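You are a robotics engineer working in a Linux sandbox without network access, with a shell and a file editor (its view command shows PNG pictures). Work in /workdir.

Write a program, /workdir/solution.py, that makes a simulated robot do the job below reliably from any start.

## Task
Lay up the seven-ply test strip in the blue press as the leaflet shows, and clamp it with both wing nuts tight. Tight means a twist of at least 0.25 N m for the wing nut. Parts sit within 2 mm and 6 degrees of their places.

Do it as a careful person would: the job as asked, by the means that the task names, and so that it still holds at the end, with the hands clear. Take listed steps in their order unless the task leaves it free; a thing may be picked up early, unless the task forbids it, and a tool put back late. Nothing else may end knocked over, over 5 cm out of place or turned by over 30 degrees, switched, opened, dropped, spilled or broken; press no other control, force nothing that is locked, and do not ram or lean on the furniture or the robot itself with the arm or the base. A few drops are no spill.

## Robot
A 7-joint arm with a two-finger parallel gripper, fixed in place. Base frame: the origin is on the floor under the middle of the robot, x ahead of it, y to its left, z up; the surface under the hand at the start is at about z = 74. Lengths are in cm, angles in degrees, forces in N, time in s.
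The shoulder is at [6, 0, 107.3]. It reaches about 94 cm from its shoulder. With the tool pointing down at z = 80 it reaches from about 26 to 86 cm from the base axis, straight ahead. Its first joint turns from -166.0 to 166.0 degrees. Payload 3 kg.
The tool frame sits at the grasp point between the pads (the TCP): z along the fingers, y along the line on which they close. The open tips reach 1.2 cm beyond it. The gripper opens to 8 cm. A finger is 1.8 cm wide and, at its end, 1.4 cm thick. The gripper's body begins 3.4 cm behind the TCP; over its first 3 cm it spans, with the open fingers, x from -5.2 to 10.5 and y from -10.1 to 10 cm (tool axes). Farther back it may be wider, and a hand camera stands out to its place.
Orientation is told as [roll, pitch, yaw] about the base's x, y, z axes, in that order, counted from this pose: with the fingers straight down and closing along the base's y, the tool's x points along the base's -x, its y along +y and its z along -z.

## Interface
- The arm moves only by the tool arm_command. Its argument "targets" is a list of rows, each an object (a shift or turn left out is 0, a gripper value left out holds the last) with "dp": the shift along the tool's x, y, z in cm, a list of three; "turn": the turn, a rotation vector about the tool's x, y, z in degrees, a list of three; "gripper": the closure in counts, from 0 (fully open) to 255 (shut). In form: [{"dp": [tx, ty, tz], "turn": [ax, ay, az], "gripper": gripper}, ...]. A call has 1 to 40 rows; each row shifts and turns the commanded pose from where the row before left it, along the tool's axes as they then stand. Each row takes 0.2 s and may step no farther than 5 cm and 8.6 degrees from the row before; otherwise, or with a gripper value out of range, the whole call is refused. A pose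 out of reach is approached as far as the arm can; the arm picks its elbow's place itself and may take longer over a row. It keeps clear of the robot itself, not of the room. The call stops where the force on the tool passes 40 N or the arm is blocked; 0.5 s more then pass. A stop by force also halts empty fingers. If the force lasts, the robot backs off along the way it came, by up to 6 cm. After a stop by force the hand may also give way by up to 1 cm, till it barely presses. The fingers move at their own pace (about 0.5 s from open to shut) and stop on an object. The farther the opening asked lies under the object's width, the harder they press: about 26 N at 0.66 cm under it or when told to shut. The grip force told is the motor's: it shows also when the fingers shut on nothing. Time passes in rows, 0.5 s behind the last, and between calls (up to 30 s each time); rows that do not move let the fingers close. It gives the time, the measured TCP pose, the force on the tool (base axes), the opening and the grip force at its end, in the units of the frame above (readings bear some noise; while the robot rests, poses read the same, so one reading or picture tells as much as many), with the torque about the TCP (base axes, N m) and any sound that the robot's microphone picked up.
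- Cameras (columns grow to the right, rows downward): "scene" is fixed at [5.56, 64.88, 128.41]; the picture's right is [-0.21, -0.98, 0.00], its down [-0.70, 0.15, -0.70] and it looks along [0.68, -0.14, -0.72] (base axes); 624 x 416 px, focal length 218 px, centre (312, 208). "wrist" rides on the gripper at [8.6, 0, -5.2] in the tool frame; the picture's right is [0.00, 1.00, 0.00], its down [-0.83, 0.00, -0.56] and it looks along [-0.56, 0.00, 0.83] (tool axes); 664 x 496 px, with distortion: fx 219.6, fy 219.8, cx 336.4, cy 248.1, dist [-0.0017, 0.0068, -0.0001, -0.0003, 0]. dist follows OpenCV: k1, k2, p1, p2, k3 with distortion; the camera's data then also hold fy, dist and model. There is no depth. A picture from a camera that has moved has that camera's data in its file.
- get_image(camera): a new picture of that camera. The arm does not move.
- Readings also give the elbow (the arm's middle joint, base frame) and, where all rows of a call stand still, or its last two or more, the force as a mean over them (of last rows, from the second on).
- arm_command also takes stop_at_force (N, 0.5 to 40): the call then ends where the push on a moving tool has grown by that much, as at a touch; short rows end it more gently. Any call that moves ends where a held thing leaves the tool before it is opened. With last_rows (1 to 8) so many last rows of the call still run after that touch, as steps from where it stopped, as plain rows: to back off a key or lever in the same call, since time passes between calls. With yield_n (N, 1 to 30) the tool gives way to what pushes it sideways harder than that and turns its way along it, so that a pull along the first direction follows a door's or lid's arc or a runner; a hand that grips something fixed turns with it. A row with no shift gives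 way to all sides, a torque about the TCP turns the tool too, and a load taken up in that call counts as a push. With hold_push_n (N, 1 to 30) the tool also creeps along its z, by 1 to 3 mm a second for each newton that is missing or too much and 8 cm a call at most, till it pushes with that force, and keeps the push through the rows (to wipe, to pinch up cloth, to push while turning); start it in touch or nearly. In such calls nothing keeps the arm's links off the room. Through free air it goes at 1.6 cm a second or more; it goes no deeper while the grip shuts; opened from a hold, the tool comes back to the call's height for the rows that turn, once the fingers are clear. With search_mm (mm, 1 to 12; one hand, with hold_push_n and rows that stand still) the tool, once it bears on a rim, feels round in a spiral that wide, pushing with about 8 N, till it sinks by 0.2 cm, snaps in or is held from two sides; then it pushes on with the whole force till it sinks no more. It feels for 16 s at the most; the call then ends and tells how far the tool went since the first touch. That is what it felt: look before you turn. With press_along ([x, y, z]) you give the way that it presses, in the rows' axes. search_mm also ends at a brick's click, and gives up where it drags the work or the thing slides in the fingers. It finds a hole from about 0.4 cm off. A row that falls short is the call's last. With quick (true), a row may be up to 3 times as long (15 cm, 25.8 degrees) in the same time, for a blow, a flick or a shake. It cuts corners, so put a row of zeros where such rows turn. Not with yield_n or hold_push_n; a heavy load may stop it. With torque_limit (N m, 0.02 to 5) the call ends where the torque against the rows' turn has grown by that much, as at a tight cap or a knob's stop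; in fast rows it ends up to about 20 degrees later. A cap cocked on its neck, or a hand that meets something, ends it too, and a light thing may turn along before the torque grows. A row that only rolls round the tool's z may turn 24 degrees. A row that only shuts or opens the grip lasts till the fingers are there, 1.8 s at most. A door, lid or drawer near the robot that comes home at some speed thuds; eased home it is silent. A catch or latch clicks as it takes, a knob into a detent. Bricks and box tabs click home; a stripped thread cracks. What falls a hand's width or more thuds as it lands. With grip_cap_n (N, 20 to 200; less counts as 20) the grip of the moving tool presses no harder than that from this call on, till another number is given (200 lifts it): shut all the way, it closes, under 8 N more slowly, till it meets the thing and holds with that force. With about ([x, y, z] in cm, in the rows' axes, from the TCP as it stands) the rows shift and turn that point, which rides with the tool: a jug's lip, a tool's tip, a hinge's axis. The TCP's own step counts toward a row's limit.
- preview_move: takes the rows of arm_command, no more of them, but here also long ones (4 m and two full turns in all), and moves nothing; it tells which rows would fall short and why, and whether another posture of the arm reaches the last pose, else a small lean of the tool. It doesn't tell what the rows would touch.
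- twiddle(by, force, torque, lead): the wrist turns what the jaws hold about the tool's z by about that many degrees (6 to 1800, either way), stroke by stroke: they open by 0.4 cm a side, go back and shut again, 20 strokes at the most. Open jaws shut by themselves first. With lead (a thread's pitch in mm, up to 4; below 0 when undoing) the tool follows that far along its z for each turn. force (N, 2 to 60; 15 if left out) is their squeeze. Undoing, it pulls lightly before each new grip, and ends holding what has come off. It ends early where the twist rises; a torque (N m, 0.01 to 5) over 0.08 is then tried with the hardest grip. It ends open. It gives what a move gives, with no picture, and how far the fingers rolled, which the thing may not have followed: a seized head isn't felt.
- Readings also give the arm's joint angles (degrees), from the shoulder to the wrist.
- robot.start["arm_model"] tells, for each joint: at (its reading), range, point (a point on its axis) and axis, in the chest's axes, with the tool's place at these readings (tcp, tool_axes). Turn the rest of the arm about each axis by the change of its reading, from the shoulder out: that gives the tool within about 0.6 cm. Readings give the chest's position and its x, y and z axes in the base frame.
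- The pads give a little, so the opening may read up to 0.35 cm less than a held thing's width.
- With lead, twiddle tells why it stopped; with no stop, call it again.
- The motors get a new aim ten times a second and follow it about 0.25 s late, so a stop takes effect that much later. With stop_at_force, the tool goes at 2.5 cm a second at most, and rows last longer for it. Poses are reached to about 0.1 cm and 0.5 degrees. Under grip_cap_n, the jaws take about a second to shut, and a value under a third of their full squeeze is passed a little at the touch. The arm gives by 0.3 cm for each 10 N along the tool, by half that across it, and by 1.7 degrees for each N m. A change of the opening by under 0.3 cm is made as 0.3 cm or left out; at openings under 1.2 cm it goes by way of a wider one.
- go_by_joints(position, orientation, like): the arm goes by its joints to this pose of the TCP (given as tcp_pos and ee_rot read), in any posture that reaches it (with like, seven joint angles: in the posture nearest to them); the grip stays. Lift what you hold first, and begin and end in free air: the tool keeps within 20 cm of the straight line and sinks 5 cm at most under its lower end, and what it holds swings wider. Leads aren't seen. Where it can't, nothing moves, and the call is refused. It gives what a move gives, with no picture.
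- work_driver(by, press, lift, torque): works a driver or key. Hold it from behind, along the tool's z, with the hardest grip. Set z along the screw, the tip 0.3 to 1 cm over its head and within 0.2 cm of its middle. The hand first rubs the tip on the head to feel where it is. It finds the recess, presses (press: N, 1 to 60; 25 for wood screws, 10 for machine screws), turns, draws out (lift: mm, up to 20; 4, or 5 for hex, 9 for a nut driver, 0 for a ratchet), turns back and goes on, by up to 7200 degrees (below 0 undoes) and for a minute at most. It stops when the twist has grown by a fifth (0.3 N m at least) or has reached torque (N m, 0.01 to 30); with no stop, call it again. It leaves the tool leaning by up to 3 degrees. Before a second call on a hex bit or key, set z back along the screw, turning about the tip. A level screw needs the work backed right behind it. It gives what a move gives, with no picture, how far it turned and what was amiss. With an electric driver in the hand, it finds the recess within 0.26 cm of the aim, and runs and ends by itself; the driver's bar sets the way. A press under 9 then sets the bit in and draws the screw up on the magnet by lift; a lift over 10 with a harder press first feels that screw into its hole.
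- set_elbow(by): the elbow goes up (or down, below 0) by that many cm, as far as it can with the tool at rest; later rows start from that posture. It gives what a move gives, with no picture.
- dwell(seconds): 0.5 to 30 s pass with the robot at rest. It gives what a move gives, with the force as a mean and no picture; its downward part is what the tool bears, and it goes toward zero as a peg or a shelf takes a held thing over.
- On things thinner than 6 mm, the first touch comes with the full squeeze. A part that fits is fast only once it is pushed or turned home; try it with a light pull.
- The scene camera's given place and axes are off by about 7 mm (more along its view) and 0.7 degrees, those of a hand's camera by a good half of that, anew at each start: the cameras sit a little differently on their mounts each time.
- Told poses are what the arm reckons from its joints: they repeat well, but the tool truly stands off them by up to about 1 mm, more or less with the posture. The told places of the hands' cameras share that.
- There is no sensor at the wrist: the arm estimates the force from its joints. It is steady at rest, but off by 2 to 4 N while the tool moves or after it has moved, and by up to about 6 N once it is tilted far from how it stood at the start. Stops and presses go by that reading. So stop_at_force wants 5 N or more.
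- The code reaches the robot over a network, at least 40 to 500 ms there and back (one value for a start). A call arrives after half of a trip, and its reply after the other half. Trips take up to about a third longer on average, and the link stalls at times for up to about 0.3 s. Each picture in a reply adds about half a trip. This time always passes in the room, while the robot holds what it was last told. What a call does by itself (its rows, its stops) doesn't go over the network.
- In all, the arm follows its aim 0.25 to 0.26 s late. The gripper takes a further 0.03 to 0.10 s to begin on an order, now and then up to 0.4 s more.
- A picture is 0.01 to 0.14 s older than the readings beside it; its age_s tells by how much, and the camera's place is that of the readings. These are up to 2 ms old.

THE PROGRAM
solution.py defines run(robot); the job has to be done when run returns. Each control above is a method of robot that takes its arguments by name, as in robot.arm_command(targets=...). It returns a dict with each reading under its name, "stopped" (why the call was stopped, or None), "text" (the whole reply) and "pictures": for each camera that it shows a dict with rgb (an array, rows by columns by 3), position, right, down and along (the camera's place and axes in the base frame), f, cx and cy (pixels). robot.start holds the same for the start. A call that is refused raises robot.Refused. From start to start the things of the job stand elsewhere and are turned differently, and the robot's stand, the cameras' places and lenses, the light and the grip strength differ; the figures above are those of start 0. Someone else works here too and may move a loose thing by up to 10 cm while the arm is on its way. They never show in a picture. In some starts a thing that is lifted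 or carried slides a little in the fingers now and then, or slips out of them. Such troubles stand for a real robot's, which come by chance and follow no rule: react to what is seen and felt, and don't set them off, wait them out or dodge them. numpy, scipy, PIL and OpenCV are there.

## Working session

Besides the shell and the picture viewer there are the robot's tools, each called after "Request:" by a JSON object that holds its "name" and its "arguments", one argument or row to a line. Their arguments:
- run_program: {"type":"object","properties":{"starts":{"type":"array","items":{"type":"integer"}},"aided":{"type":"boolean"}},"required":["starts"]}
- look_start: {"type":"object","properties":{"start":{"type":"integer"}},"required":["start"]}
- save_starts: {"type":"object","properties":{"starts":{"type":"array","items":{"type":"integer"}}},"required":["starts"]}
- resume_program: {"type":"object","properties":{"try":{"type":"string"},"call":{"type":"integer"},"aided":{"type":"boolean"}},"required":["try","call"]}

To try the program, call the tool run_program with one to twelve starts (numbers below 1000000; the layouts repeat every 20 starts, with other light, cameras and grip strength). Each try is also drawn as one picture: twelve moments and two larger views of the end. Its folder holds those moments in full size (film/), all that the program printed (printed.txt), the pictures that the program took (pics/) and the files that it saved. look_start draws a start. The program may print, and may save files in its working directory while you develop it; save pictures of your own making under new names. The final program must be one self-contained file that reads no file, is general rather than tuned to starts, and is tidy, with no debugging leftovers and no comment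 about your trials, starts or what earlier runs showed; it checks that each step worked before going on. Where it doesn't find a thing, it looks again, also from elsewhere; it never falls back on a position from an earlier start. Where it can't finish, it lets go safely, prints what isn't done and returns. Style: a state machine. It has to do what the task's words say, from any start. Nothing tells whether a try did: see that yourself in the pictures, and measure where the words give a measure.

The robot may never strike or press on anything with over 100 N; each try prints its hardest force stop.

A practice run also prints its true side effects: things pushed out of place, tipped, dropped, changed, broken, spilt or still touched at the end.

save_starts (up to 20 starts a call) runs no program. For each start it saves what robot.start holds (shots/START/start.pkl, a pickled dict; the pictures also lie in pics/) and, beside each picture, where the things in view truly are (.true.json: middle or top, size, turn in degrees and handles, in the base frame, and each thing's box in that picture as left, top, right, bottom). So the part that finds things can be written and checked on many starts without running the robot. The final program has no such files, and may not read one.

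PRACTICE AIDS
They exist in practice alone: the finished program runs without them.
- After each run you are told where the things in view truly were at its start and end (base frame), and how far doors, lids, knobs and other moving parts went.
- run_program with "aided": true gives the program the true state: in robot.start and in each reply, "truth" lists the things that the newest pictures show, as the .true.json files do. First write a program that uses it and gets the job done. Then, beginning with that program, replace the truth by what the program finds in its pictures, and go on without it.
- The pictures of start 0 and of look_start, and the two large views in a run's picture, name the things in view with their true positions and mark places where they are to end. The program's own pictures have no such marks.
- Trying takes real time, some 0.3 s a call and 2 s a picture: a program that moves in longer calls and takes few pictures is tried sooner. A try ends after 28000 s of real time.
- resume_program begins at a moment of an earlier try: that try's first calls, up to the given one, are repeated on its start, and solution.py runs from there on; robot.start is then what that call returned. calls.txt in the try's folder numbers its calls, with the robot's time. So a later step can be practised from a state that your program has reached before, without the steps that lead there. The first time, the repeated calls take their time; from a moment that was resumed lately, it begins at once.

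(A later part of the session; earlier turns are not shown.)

View /workdir/v/sc1.png

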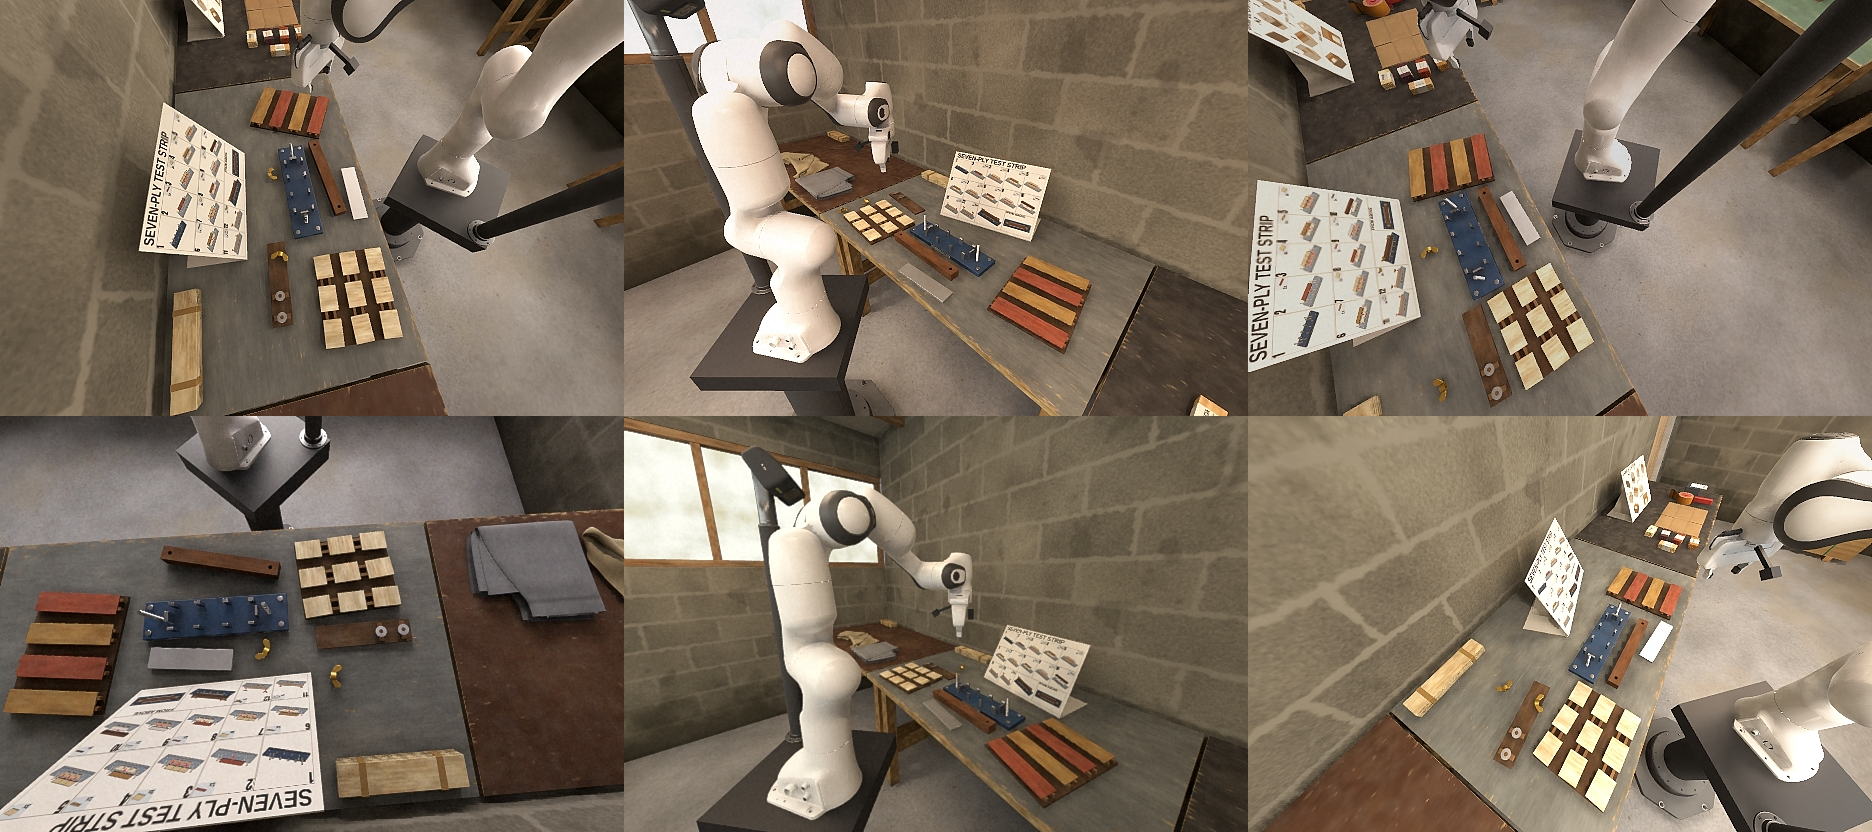

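View /workdir/v/sc2.png

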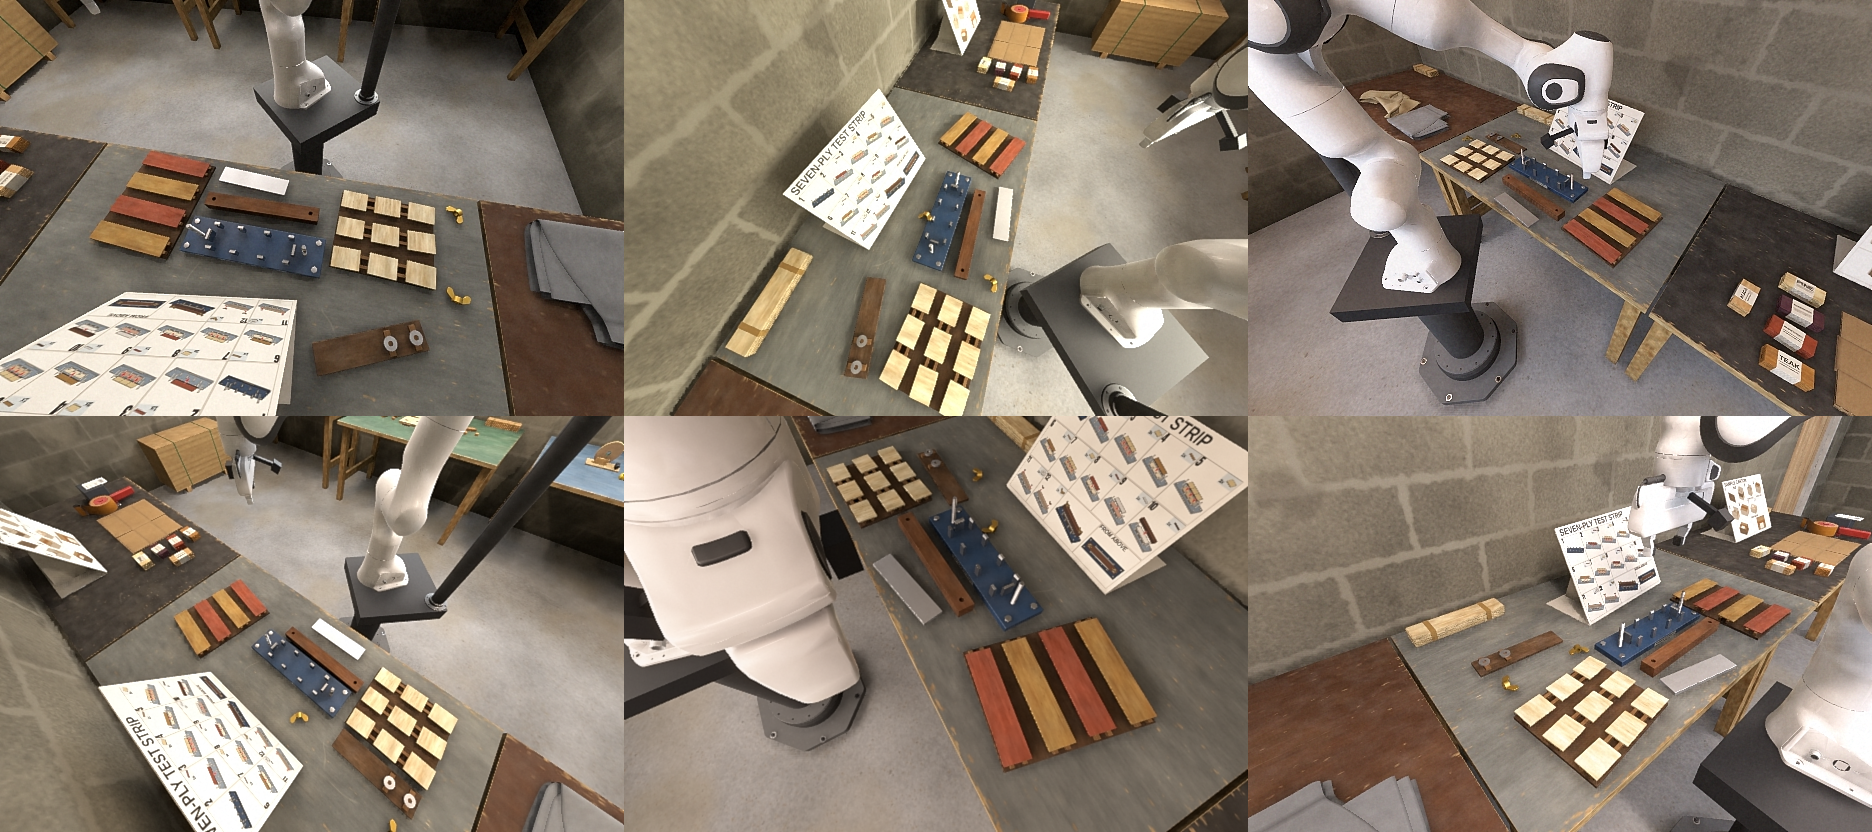

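```bash
cd /workdir; cat > tl.py <<'EOF'
import json, pickle, numpy as np, cv2
def load(path):
    c=json.load(open(path+'.json')); c={k:(np.array(v,float) if isinstance(v,list) else v) for k,v in c.items()}
    c['rgb']=cv2.imread(path+'.png')[:,:,::-1].copy(); return c
def K(c): return np.array([[c['f'],0,c['cx']],[0,c.get('fy',c['f']),c['cy']],[0,0,1.]])
def Rc(c):
    M=np.array([c['right'],c['down'],c['along']]); u,_,v=np.linalg.svd(M); return u@v
def ray(c,uv):
    p=cv2.undistortPoints(np.array(uv,float).reshape(-1,1,2),K(c),np.array(c.get('dist',np.zeros(5)),float)).reshape(-1,2)
    return np.c_[p,np.ones(len(p))]@Rc(c)
def onz(c,uv,z):
    d=ray(c,uv); return c['position']+d*((z-c['position'][2])/d[:,2])[:,None]
def proj(c,P):
    q=(np.array(P,float).reshape(-1,3)-c['position'])@Rc(c).T
    return cv2.projectPoints(q,np.zeros(3),np.zeros(3),K(c),np.array(c.get('dist',np.zeros(5)),float))[0].reshape(-1,2)
def tri(obs):
    A=np.zeros((3,3));b=np.zeros(3)
    for c,uv in obs:
        d=ray(c,uv)[0];d/=np.linalg.norm(d);M=np.eye(3)-np.outer(d,d);A+=M;b+=M@c['position']
    return np.linalg.solve(A,b)
EOF
python3 -c "
from tl import *
w=load('shots/5/pics/000_wrist'); s=load('shots/5/pics/000_scene')
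print(onz(w,[(298,276),(466,297)],74))
print(onz(w,[(284,182),(495,181),(288,236),(498,233)],75.5))
print(onz(w,[(426,257),(492,291)],75))
print(tri([(w,(270,444)),(s,(53,134))]), tri([(w,(298,276)),(s,(231,145))]),tri([(w,(466,297)),(s,(160,216))]))
print(w['position'],s['position'])
for t in json.load(open('shots/5/pics/000_wrist.true.json'))['things']: print(t)
"
python3 -c "
import cv2
im=cv2.imread('/workdir/shots/4/pics/000_scene.png')[230:416,0:280]
cv2.imwrite('/workdir/v/a.png',cv2.resize(im,None,fx=4,fy=4,interpolation=cv2.INTER_CUBIC))"
```

```text
[[70.31418235 -9.13569447 74.        ]
 [77.14685722 32.32305678 74.        ]]
[[47.87881922 -9.14911865 75.5       ]
 [47.6264829  26.61676422 75.5       ]
 [58.56487029 -9.76605134 75.5       ]
 [57.76939089 31.3550177  75.5       ]]
[[63.99665066 18.91070054 75.        ]
 [74.02412603 36.9872979  75.        ]]
[220.92245272 -38.49140302  57.48305935] [71.19176246 -9.27604908 73.63178988] [77.46369902 32.43023267 74.05197837]
[ 36.18  -0.25 112.69] [ 22.08  64.49 128.37]
{'name': 'face veneer', 'centre': [41.6, -32.9, 75.9], 'size': [21.0, 5.2, 0.3], 'yaw': -74.0, 'tilt': 0, 'foot_top_z': [75.8, 76.1], 'box': [42, 90, 191, 174]}
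{'name': 'crossband', 'centre': [33.8, 57.6, 76.0], 'size': [7.0, 5.2, 0.4], 'yaw': -91.0, 'tilt': 0, 'foot_top_z': [75.8, 76.2]}
{'name': 'crossband', 'centre': [34.1, 48.4, 76.0], 'size': [7.0, 5.2, 0.4], 'yaw': -89.0, 'tilt': 0, 'foot_top_z': [75.8, 76.2]}
{'name': 'crossband', 'centre': [34.3, 39.2, 76.0], 'size': [7.0, 5.2, 0.4], 'yaw': -90.0, 'tilt': 0, 'foot_top_z': [75.8, 76.2], 'box': [599, 41, 684, 100]}
{'name': 'core veneer', 'centre': [49.4, -30.4, 75.9], 'size': [21.0, 5.2, 0.3], 'yaw': -72.0, 'tilt': 0, 'foot_top_z': [75.8, 76.1], 'box': [97, 152, 222, 218]}
{'name': 'crossband', 'centre': [42.1, 57.8, 76.0], 'size': [7.0, 5.2, 0.4], 'yaw': -86.0, 'tilt': 0, 'foot_top_z': [75.8, 76.2]}
{'name': 'crossband', 'centre': [42.4, 48.6, 76.0], 'size': [7.0, 5.2, 0.4], 'yaw': -88.0, 'tilt': 0, 'foot_top_z': [75.8, 76.2], 'box': [626, 121, 678, 163]}
{'name': 'crossband', 'centre': [42.6, 39.4, 76.0], 'size': [7.0, 5.2, 0.4], 'yaw': -88.0, 'tilt': 0, 'foot_top_z': [75.8, 76.2], 'box': [563, 124, 639, 165]}
{'name': 'core veneer', 'centre': [65.1, -25.7, 75.9], 'size': [21.0, 5.2, 0.3], 'yaw': -73.0, 'tilt': 0, 'foot_top_z': [75.8, 76.1], 'box': [166, 239, 267, 280]}
{'name': 'crossband', 'centre': [50.4, 58.0, 76.0], 'size': [7.0, 5.2, 0.4], 'yaw': -91.0, 'tilt': 0, 'foot_top_z': [75.8, 76.2], 'box': [646, 179, 676, 209]}
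{'name': 'crossband', 'centre': [50.7, 48.8, 76.0], 'size': [7.0, 5.2, 0.4], 'yaw': -90.0, 'tilt': 0, 'foot_top_z': [75.8, 76.2], 'box': [589, 181, 660, 211]}
{'name': 'crossband', 'centre': [50.9, 39.6, 76.0], 'size': [7.0, 5.2, 0.4], 'yaw': -87.0, 'tilt': 0, 'foot_top_z': [75.8, 76.2], 'box': [537, 182, 597, 213]}
{'name': 'face veneer', 'centre': [57.2, -27.8, 75.9], 'size': [21.0, 5.2, 0.3], 'yaw': -73.0, 'tilt': 0, 'foot_top_z': [75.8, 76.1], 'box': [136, 200, 249, 251]}
{'name': 'pressure plate', 'centre': [34.0, 3.0, 74.5], 'size': [21.0, 5.2, 1.0], 'yaw': -98.0, 'tilt': 0, 'foot_top_z': [74.0, 75.0], 'box': [282, 33, 443, 111]}
{'name': 'clamp beam', 'centre': [43.3, 8.5, 75.5], 'size': [32.0, 4.0, 3.0], 'yaw': -88.0, 'tilt': 0, 'foot_top_z': [74.0, 77.0], 'box': [287, 130, 507, 169]}
{'name': 'thick washer', 'centre': [62.4, 58.7, 75.8], 'size': [2.8, 2.7, 0.4], 'yaw': -93.0, 'tilt': 0, 'foot_top_z': [75.6, 76.0], 'box': [618, 246, 639, 258]}
```

```bash
cd /workdir; cat > base.py <<'EOF'
import numpy as np, cv2, pickle
from scipy.spatial.transform import Rotation as Rot
R0=np.diag([-1.,1.,-1.])
def rot(r,p,y): return Rot.from_euler('xyz',[r,p,y],degrees=True).as_matrix()@R0
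class Arm:
    def __init__(s,robot):
        s.r=robot; s.take(robot.start); s.sync()
    def take(s,o):
        s.o=o; s.mp=np.array(o['tcp_pos'],float); s.mR=rot(*o['ee_rot']); return o
    def sync(s): s.p=s.mp.copy(); s.R=s.mR.copy()
    def rows(s,p,R,step=4.5,astep=8.,grip=None):
        rv=Rot.from_matrix(s.R.T@R).as_rotvec(degrees=True); d=np.array(p,float)-s.p
        n=int(max(1,np.ceil(np.linalg.norm(d)/step),np.ceil(np.linalg.norm(rv)/astep)))
        out=[];Rk=s.R
        for i in range(n):
            row={'dp':(Rk.T@d/n).tolist(),'turn':(rv/n).tolist()}
            if grip is not None: row['gripper']=int(grip)
            out.append(row); Rk=Rk@Rot.from_rotvec(rv/n,degrees=True).as_matrix()
        return out
    def go(s,p,R=None,step=4.5,astep=8.,grip=None,**kw):
        R=s.R if R is None else R
        rows=s.rows(p,R,step,astep,grip)
        for i in range(0,len(rows),40):
            o=s.take(s.r.arm_command(targets=rows[i:i+40],**kw))
            if o['stopped']: break
        print('go',np.round(p,2),'->',s.mp,o['ee_rot'],'err',np.round(s.mp-p,2),round(np.degrees(Rot.from_matrix(R.T@s.mR).magnitude()),2),o['stopped'],o['wrist_force'],o['gripper_width'],o['time_s'],o['joint angles'])
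        s.sync()
        return o
    def pic(s,c='wrist'): return s.r.get_image(camera=c)['pictures'][c]
EOF
cat > ex1.py <<'EOF'
def run(robot):
    a=Arm(robot)
    C=np.array([8.6,0,-5.2])
    o=a.go([45,0,105],rot(0,0,0)); print(o['text']); print(o.keys(), o['pictures'].keys())
    u=np.array([-0.163,-0.987,0]); n0=np.array([-0.987,0.163,0]); B=np.array([73.7,11.6,74.])
    th=np.radians(62); up=-n0*np.cos(th)+np.array([0,0,np.sin(th)]); nn=n0*np.sin(th)+np.array([0,0,np.cos(th)])
    R=rot(0,-28,-9.4)
    a.go([55,10,105],R)
    for v,d in ((19,24),(22,16),(15,16),(10,17)):
        for x in ((0,) if d>20 else (-13,0,13)):
            cam=B+u*x+up*v+nn*d
            a.go(cam-R@C,R); a.pic()
    a.go([50,10,100],rot(0,0,0))
    for cam,pit in (([53,10,97],20),([53,-4,92],20),([53,24,92],20),([60,19,90],20),([68,37,90],20),([60,55,90],20),([45,48,98],20),([52,-29,100],20),([42,6,98],20)):
        R=rot(0,pit,0)
        a.go(np.array(cam)-R@C+[0,0,3],R); a.pic()
EOF
cat base.py ex1.py > solution.py
```

```text
(no output)
```

Request:
{"name": "run_program", "arguments": {
  "starts": [5]
}}

```text
start 5: the program ran to its end; ended at 48 s after 41 calls; force stops 0; side effects: none; picture: runs/002_start5/film.png
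truly, at the start (base frame, cm): face veneer middle [41.6, -32.9, 75.9], turned -74.0 degrees; crossband middle [33.8, 57.6, 76.0], turned -91.0 degrees; crossband middle [34.1, 48.4, 76.0], turned -89.0 degrees; crossband middle [34.3, 39.2, 76.0], turned -90.0 degrees; core veneer middle [49.4, -30.4, 75.9], turned -72.0 degrees; crossband middle [42.1, 57.8, 76.0], turned -86.0 degrees; crossband middle [42.4, 48.6, 76.0], turned -88.0 degrees; crossband middle [42.6, 39.4, 76.0], turned -88.0 degrees; core veneer middle [65.1, -25.7, 75.9], turned -73.0 degrees; crossband middle [50.4, 58.0, 76.0], turned -91.0 degrees; crossband middle [50.7, 48.8, 76.0], turned -90.0 degrees; crossband middle [50.9, 39.6, 76.0], turned -87.0 degrees; face veneer middle [57.2, -27.8, 75.9], turned -73.0 degrees; pressure plate middle [34.0, 3.0, 74.5], turned -98.0 degrees; clamp beam middle [43.3, 8.5, 75.5], turned -88.0 degrees; thick washer middle [62.4, 58.7, 75.8], turned -93.0 degrees
truly, at the end (base frame, cm): face veneer middle [41.6, -32.9, 75.9], turned -74.0 degrees; crossband middle [33.8, 57.6, 76.0], turned -91.0 degrees; crossband middle [34.1, 48.4, 76.0], turned -89.0 degrees; crossband middle [34.3, 39.2, 76.0], turned -90.0 degrees; core veneer middle [49.4, -30.4, 75.9], turned -72.0 degrees; crossband middle [42.1, 57.8, 76.0], turned -86.0 degrees; crossband middle [42.4, 48.6, 76.0], turned -88.0 degrees; crossband middle [42.6, 39.4, 76.0], turned -88.0 degrees; core veneer middle [65.1, -25.7, 75.9], turned -73.0 degrees; crossband middle [50.4, 58.0, 76.0], turned -91.0 degrees; crossband middle [50.7, 48.8, 76.0], turned -90.0 degrees; crossband middle [50.9, 39.6, 76.0], turned -87.0 degrees; face veneer middle [57.2, -27.8, 75.9], turned -73.0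 degrees; pressure plate middle [34.0, 3.0, 74.5], turned -98.0 degrees; clamp beam middle [43.3, 8.5, 75.5], turned -88.0 degrees; thick washer middle [62.4, 58.7, 75.8], turned -93.0 degrees
11 94.19] [0.2, -28.3, -9.0] err [ 0.03 -0.01 -0.01] 0.6 None [-2.0, -0.1, -0.3] 8.0 13.3 [-5.7, 29.5, 14.9, 106.5, -40.5, 21.7, 49.5]
go [74.49 -1.72 94.2 ] -> [74.55 -1.64 94.27] [-0.2, -27.8, -9.5] err [0.06 0.08 0.07] 0.33 None [0.1, -0.3, 0.5] 8.0 15.6 [-21.0, 25.6, 18.6, 114.2, -36.4, 16.4, 36.2]
go [75.54 24.47 90.26] -> [75.5  24.23 90.21] [0.4, -27.9, -9.5] err [-0.04 -0.24 -0.05] 0.38 None [-2.6, -0.9, -0.6] 8.0 18.6 [8.0, 36.9, 12.8, 98.7, -47.0, 26.7, 65.2]
go [73.42 11.64 90.26] -> [73.34 11.85 90.32] [-0.3, -28.2, -9.2] err [-0.08  0.21  0.06] 0.34 None [-3.0, 0.6, 1.4] 8.0 21.1 [-1.4, 29.0, 9.9, 112.4, -47.6, 16.7, 58.8]
go [71.3  -1.19 90.26] -> [71.3  -1.2  90.24] [0.0, -27.7, -9.4] err [ 0.   -0.01 -0.02] 0.3 None [-1.0, -0.9, -1.2] 8.0 22.8 [-17.6, 25.6, 13.1, 120.2, -44.4, 9.6, 44.7]
go [ 50  10 100] -> [50.    9.99 99.97] [-0.2, -0.2, 0.1] err [ 0.   -0.01 -0.03] 0.3 None [-0.2, 0.6, -0.4] 8.0 25.8 [-24.7, -13.9, 37.3, 142.4, 10.8, 49.1, 4.6]
go [59.3  10.   92.17] -> [59.35  9.97 92.14] [0.0, 20.1, 0.0] err [ 0.05 -0.03 -0.03] 0.1 None [0.4, 1.1, 1.5] 8.0 27.1 [-23.1, 24.9, 35.5, 110.8, -10.7, 69.0, 17.9]
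go [59.3  -4.   87.17] -> [59.24 -3.96 87.12] [0.3, 19.9, 0.1] err [-0.06  0.04 -0.05] 0.3 None [-0.8, -0.5, 1.3] 8.0 28.9 [-32.1, 27.6, 29.9, 113.8, -15.7, 63.3, 7.0]
go [59.3  24.   87.17] -> [59.37 23.96 87.11] [-0.4, 20.0, -0.3] err [ 0.07 -0.04 -0.06] 0.41 None [-0.7, 0.7, -0.1] 8.0 31.2 [-9.0, 36.8, 35.4, 102.7, -13.8, 65.8, 32.1]
go [66.3  19.   85.17] -> [66.31 18.99 85.21] [0.5, 20.0, 0.2] err [ 0.01 -0.01  0.04] 0.47 None [-0.9, 1.5, 0.7] 8.0 32.6 [-9.9, 46.1, 32.5, 88.6, -17.4, 71.1, 26.5]
go [74.3  37.   85.17] -> [72.33 32.61 85.07] [-0.2, 19.8, -0.2] err [-1.97 -4.39 -0.1 ] 0.3 None [-0.8, -0.2, 0.1] 8.0 34.8 [16.8, 76.3, 25.6, 27.9, -16.1, 96.0, 28.4]
go [66.3  55.   85.17] -> [71.89 33.55 85.04] [-0.1, 19.8, -0.2] err [  5.59 -21.45  -0.13] 0.28 None [0.7, -0.8, -0.3] 8.0 36.1 [18.4, 78.0, 25.3, 24.5, -15.7, 97.3, 28.7]
go [51.3  48.   93.17] -> [51.28 47.86 93.19] [0.0, 20.0, 0.3] err [-0.02 -0.14  0.02] 0.3 None [-0.2, 2.6, -0.5] 8.0 38.7 [16.0, 41.8, 35.4, 85.0, -8.6, 73.6, 50.0]
go [ 58.3  -29.    95.17] -> [ 58.08 -28.83  95.16] [0.0, 20.0, -0.2] err [-0.22  0.17 -0.01] 0.2 None [0.4, 0.4, -1.0] 8.0 44.0 [-38.3, 26.3, 13.9, 98.4, -14.8, 75.0, -18.4]
go [48.3   6.   93.17] -> [48.27  5.87 93.2 ] [0.0, 20.1, -0.2] err [-0.03 -0.13  0.03] 0.22 None [-1.0, 0.6, 1.4] 8.0 47.6 [-20.7, 2.7, 27.7, 135.4, 1.5, 62.1, 6.5]
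```

```bash
cd /workdir; ls runs/002_start5 runs/002_start5/pics; head -30 runs/002_start5/printed.txt; head -20 runs/002_start5/calls.txt
```

```text
runs/002_start5:
calls.txt
film
film.png
pics
printed.txt
solution.py

runs/002_start5/pics:
000_scene.json
000_scene.png
000_wrist.json
000_wrist.png
004_wrist.json
004_wrist.png
007_wrist.json
007_wrist.png
009_wrist.json
009_wrist.png
011_wrist.json
011_wrist.png
014_wrist.json
014_wrist.png
016_wrist.json
016_wrist.png
018_wrist.json
018_wrist.png
021_wrist.json
021_wrist.png
023_wrist.json
023_wrist.png
025_wrist.json
025_wrist.png
029_wrist.json
029_wrist.png
031_wrist.json
031_wrist.png
034_wrist.json
034_wrist.png
036_wrist.json
036_wrist.png
038_wrist.json
038_wrist.png
040_wrist.json
040_wrist.png
043_wrist.json
043_wrist.png
046_wrist.json
046_wrist.png
048_wrist.json
048_wrist.png
go [ 45   0 105] -> [ 4.4980e+01 -4.0000e-02  1.0502e+02] [-0.1, 0.1, 0.2] err [-0.02 -0.04  0.02] 0.25 None [-1.8, 1.6, 0.3] 8.0 0.9 [-0.2, -26.4, 0.2, 148.7, 0.0, 57.9, -0.2]
time_s: 0.9
tcp_pos: [44.98, -0.04, 105.02]
ee_rot: [-0.1, 0.1, 0.2]
wrist_force: [-1.8, 1.6, 0.3]
wrist_torque: [-0.16, -0.33, 0.11]
gripper_width: 8.0
grasp_force: 0.1
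joint angles: [-0.2, -26.4, 0.2, 148.7, 0.0, 57.9, -0.2]
elbow: [-0.61, -0.02, 139.3]
joints allow a turn about the tool's z of: [170.0, -260.0]
chest position: [-0.0, -0.0, 107.3]
chest axes: [[1.0, 0.0, 0.0], [0.0, 1.0, 0.0], [0.0, 0.0, 1.0]]
dict_keys(['stopped', 'text', 'time_s', 'tcp_pos', 'ee_rot', 'wrist_force', 'wrist_torque', 'gripper_width', 'grasp_force', 'joint angles', 'elbow', "joints allow a turn about the tool's z of", 'chest position', 'chest axes', 'pictures']) dict_keys([])
go [ 55  10 105] -> [ 55.04  10.02 105.04] [0.1, -28.2, -9.8] err [0.04 0.02 0.04] 0.42 None [-1.3, -1.0, -0.2] 8.0 2.6 [-7.0, -16.6, 19.4, 148.5, -13.7, 21.5, 34.4]
go [ 71.49  11.96 101.49] -> [ 71.47  11.97 101.47] [-0.2, -27.8, -9.2] err [-0.02  0.01 -0.02] 0.29 None [-1.7, 0.2, -0.3] 8.0 4.1 [-10.1, 15.3, 21.3, 116.5, -33.6, 26.3, 45.8]
go [ 81.97  23.41 100.38] -> [ 81.94  23.5  100.46] [0.1, -27.9, -9.4] err [-0.03  0.09  0.08] 0.14 None [-1.9, 1.8, -1.7] 8.0 6.0 [4.2, 38.7, 19.1, 81.5, -37.4, 41.0, 50.4]
go [ 79.85  10.58 100.38] -> [ 79.85  10.59 100.28] [0.6, -28.1, -9.5] err [-0.    0.01 -0.1 ] 0.57 None [-1.9, 0.0, 0.2] 8.0 7.6 [-8.5, 29.2, 19.3, 98.2, -33.1, 30.2, 41.0]
go [ 77.73  -2.25 100.38] -> [ 77.75  -2.33 100.49] [-0.5, -28.2, -9.2] err [ 0.02 -0.08  0.11] 0.49 None [-1.7, -0.3, -0.1] 8.0 9.4 [-22.8, 24.5, 22.2, 106.5, -28.8, 24.8, 28.2]
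go [78.73 23.95 94.2 ] -> [78.75 24.01 94.28] [0.0, -27.8, -9.9] err [0.02 0.06 0.08] 0.54 None [-1.4, -0.2, 1.2] 8.0 11.7 [6.0, 38.1, 15.9, 90.9, -42.3, 33.2, 58.5]
go [76.61 11.12 94.2 ] -> [76.64 11.11 94.19] [0.2, -28.3, -9.0] err [ 0.03 -0.01 -0.01] 0.6 None [-2.0, -0.1, -0.3] 8.0 13.3 [-5.7, 29.5, 14.9, 106.5, -40.5, 21.7, 49.5]
go [74.49 -1.72 94.2 ] -> [74.55 -1.64 94.27] [-0.2, -27.8, -9.5] err [0.06 0.08 0.07] 0.33 None [0.1, -0.3, 0.5] 8.0 15.6 [-21.0, 25.6, 18.6, 114.2, -36.4, 16.4, 36.2]
go [75.54 24.47 90.26] -> [75.5  24.23 90.21] [0.4, -27.9, -9.5] err [-0.04 -0.24 -0.05] 0.38 None [-2.6, -0.9, -0.6] 8.0 18.6 [8.0, 36.9, 12.8, 98.7, -47.0, 26.7, 65.2]
go [73.42 11.64 90.26] -> [73.34 11.85 90.32] [-0.3, -28.2, -9.2] err [-0.08  0.21  0.06] 0.34 None [-3.0, 0.6, 1.4] 8.0 21.1 [-1.4, 29.0, 9.9, 112.4, -47.6, 16.7, 58.8]
go [71.3  -1.19 90.26] -> [71.3  -1.2  90.24] [0.0, -27.7, -9.4] err [ 0.   -0.01 -0.02] 0.3 None [-1.0, -0.9, -1.2] 8.0 22.8 [-17.6, 25.6, 13.1, 120.2, -44.4, 9.6, 44.7]
go [ 50  10 100] -> [50.    9.99 99.97] [-0.2, -0.2, 0.1] err [ 0.   -0.01 -0.03] 0.3 None [-0.2, 0.6, -0.4] 8.0 25.8 [-24.7, -13.9, 37.3, 142.4, 10.8, 49.1, 4.6]
go [59.3  10.   92.17] -> [59.35  9.97 92.14] [0.0, 20.1, 0.0] err [ 0.05 -0.03 -0.03] 0.1 None [0.4, 1.1, 1.5] 8.0 27.1 [-23.1, 24.9, 35.5, 110.8, -10.7, 69.0, 17.9]
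go [59.3  -4.   87.17] -> [59.24 -3.96 87.12] [0.3, 19.9, 0.1] err [-0.06  0.04 -0.05] 0.3 None [-0.8, -0.5, 1.3] 8.0 28.9 [-32.1, 27.6, 29.9, 113.8, -15.7, 63.3, 7.0]
go [59.3  24.   87.17] -> [59.37 23.96 87.11] [-0.4, 20.0, -0.3] err [ 0.07 -0.04 -0.06] 0.41 None [-0.7, 0.7, -0.1] 8.0 31.2 [-9.0, 36.8, 35.4, 102.7, -13.8, 65.8, 32.1]
go [66.3  19.   85.17] -> [66.31 18.99 85.21] [0.5, 20.0, 0.2] err [ 0.01 -0.01  0.04] 0.47 None [-0.9, 1.5, 0.7] 8.0 32.6 [-9.9, 46.1, 32.5, 88.6, -17.4, 71.1, 26.5]
1 0.9 s arm_command
2 2.6 s arm_command
3 4.1 s arm_command
4 4.3 s get_image
5 6.0 s arm_command
6 6.2 s get_image
7 7.6 s arm_command
8 7.8 s get_image
9 9.4 s arm_command
10 9.6 s get_image
11 11.7 s arm_command
12 12.0 s get_image
13 13.3 s arm_command
14 13.5 s get_image
15 15.6 s arm_command
16 15.9 s get_image
17 18.6 s arm_command
18 18.9 s get_image
19 21.1 s arm_command
20 21.2 s get_image
```

```bash
cd /workdir; python3 -c "
import cv2,numpy as np
r='runs/002_start5/pics/'
im=cv2.imread(r+'004_wrist.png')[::-1,::-1]
cv2.imwrite('v/a.png',cv2.resize(im,None,fx=2,fy=2,interpolation=cv2.INTER_CUBIC))
ims=[cv2.imread(r+'%03d_wrist.png'%i)[::-1,::-1] for i in (7,9,11,14,16,18,21,23,25)]
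cv2.imwrite('v/b.png',np.vstack([np.hstack(ims[k*3:k*3+3]) for k in range(3)]))
"
```

```text
(no output)
```

View /workdir/v/b.png

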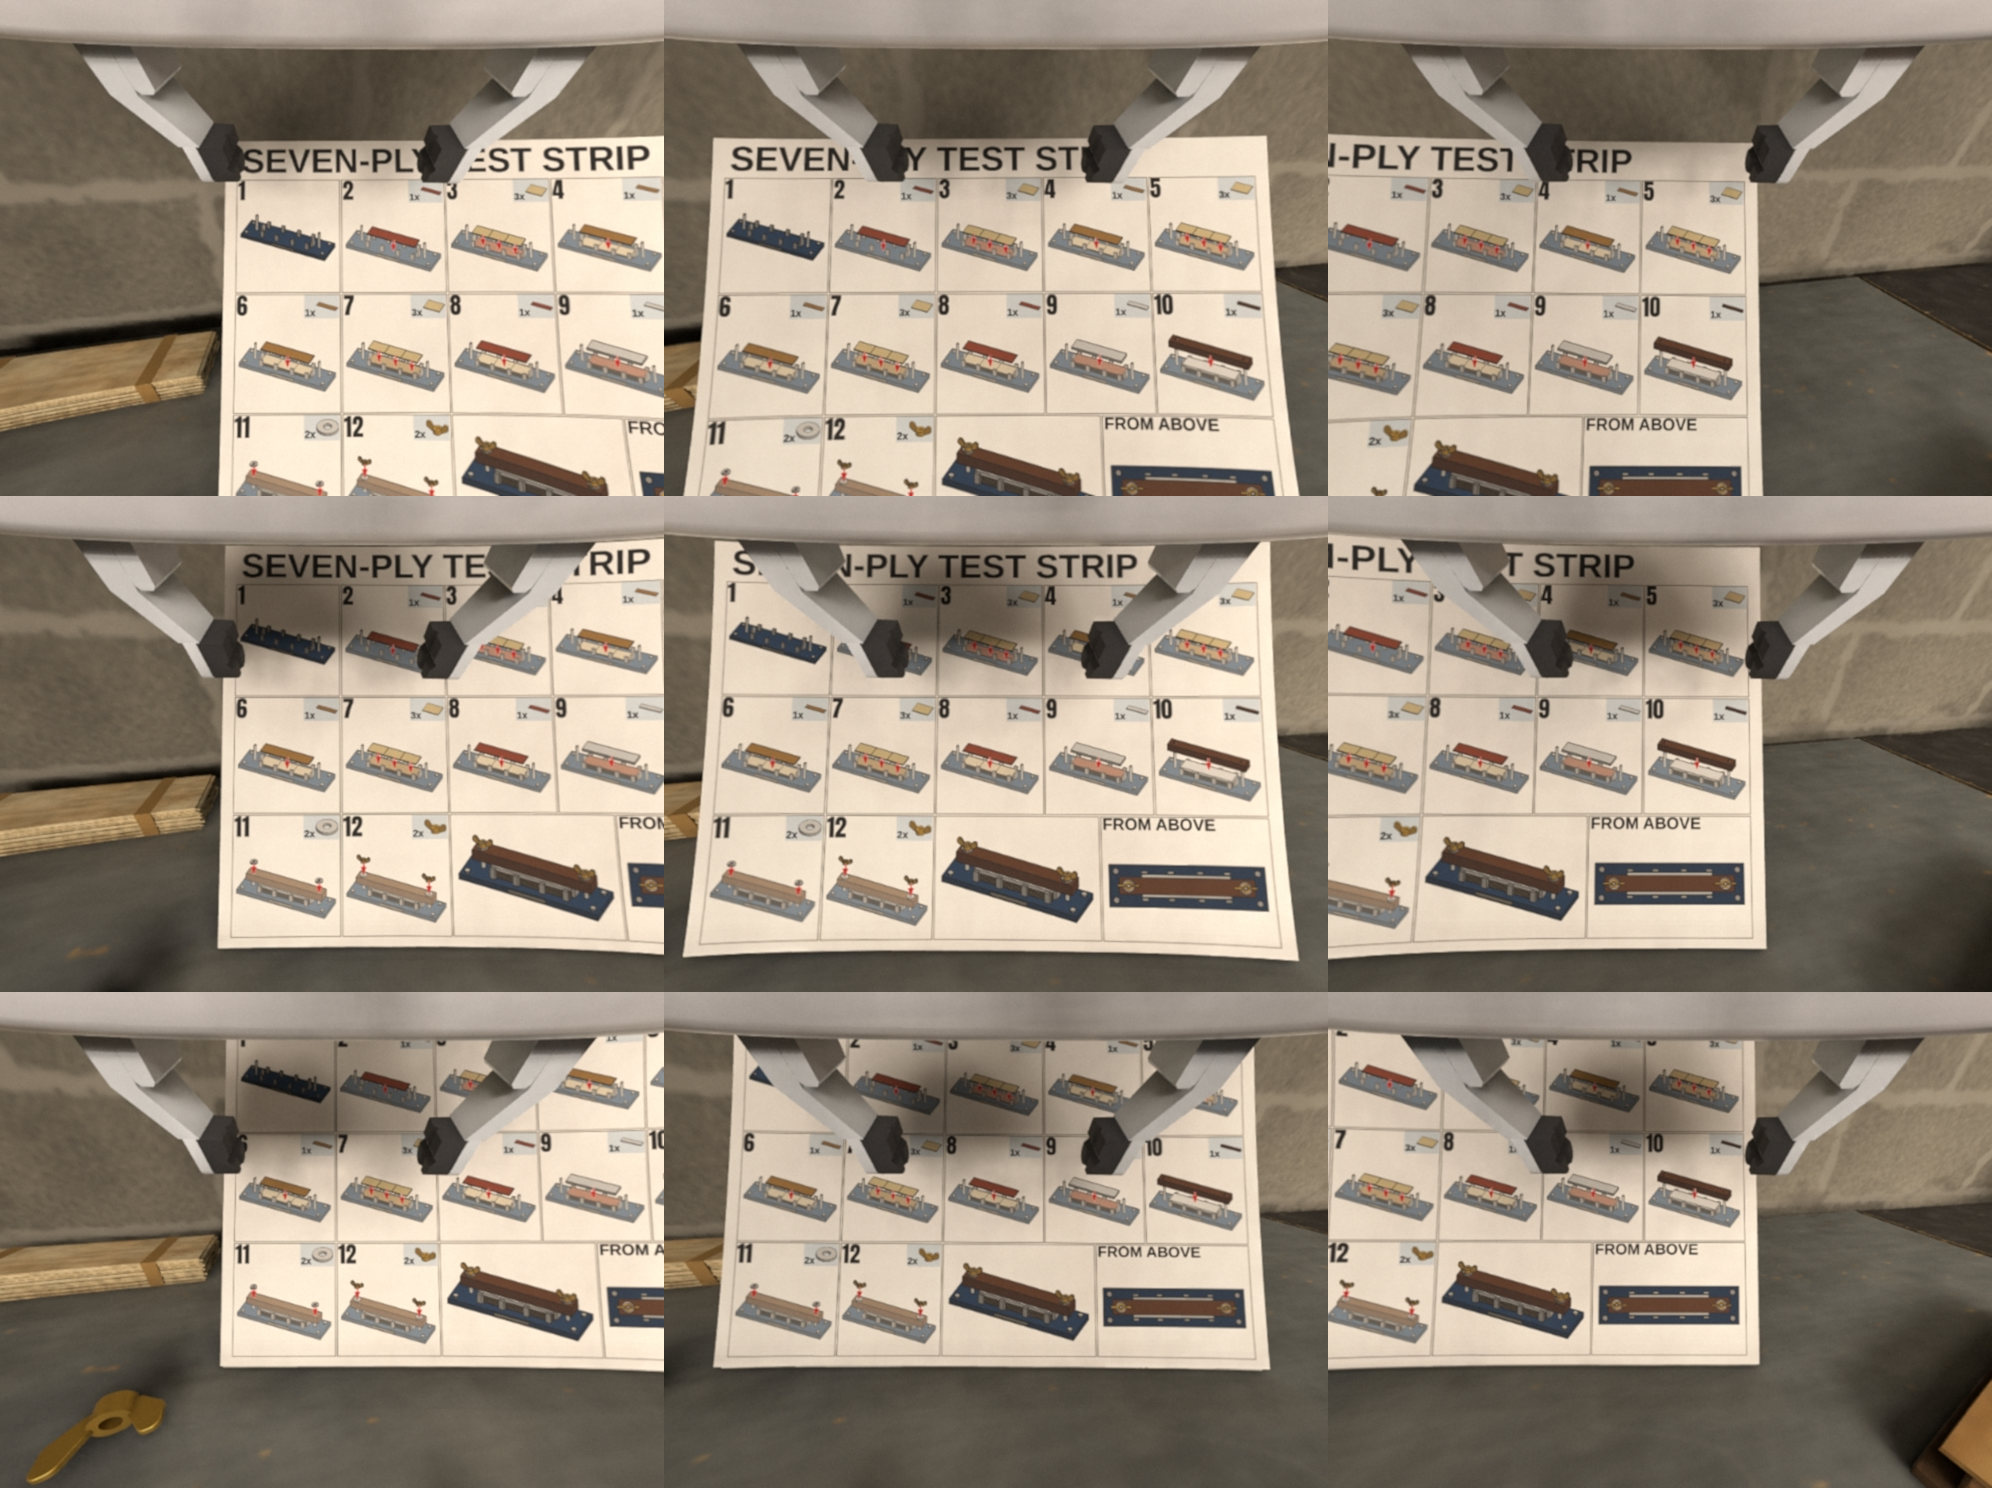

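```bash
cd /workdir; python3 -c "
import cv2,numpy as np
r='runs/002_start5/pics/'
im=cv2.imread(r+'016_wrist.png')[::-1,::-1][190:460,30:640]
cv2.imwrite('v/a.png',cv2.resize(im,None,fx=2.5,fy=2.5,interpolation=cv2.INTER_CUBIC))
ims=[cv2.imread(r+'%03d_wrist.png'%i) for i in (29,31,34,36,38,40,43,46,48)]
cv2.imwrite('v/b.png',np.vstack([np.hstack(ims[k*3:k*3+3]) for k in range(3)]))
"
```

```text
(no output)
```

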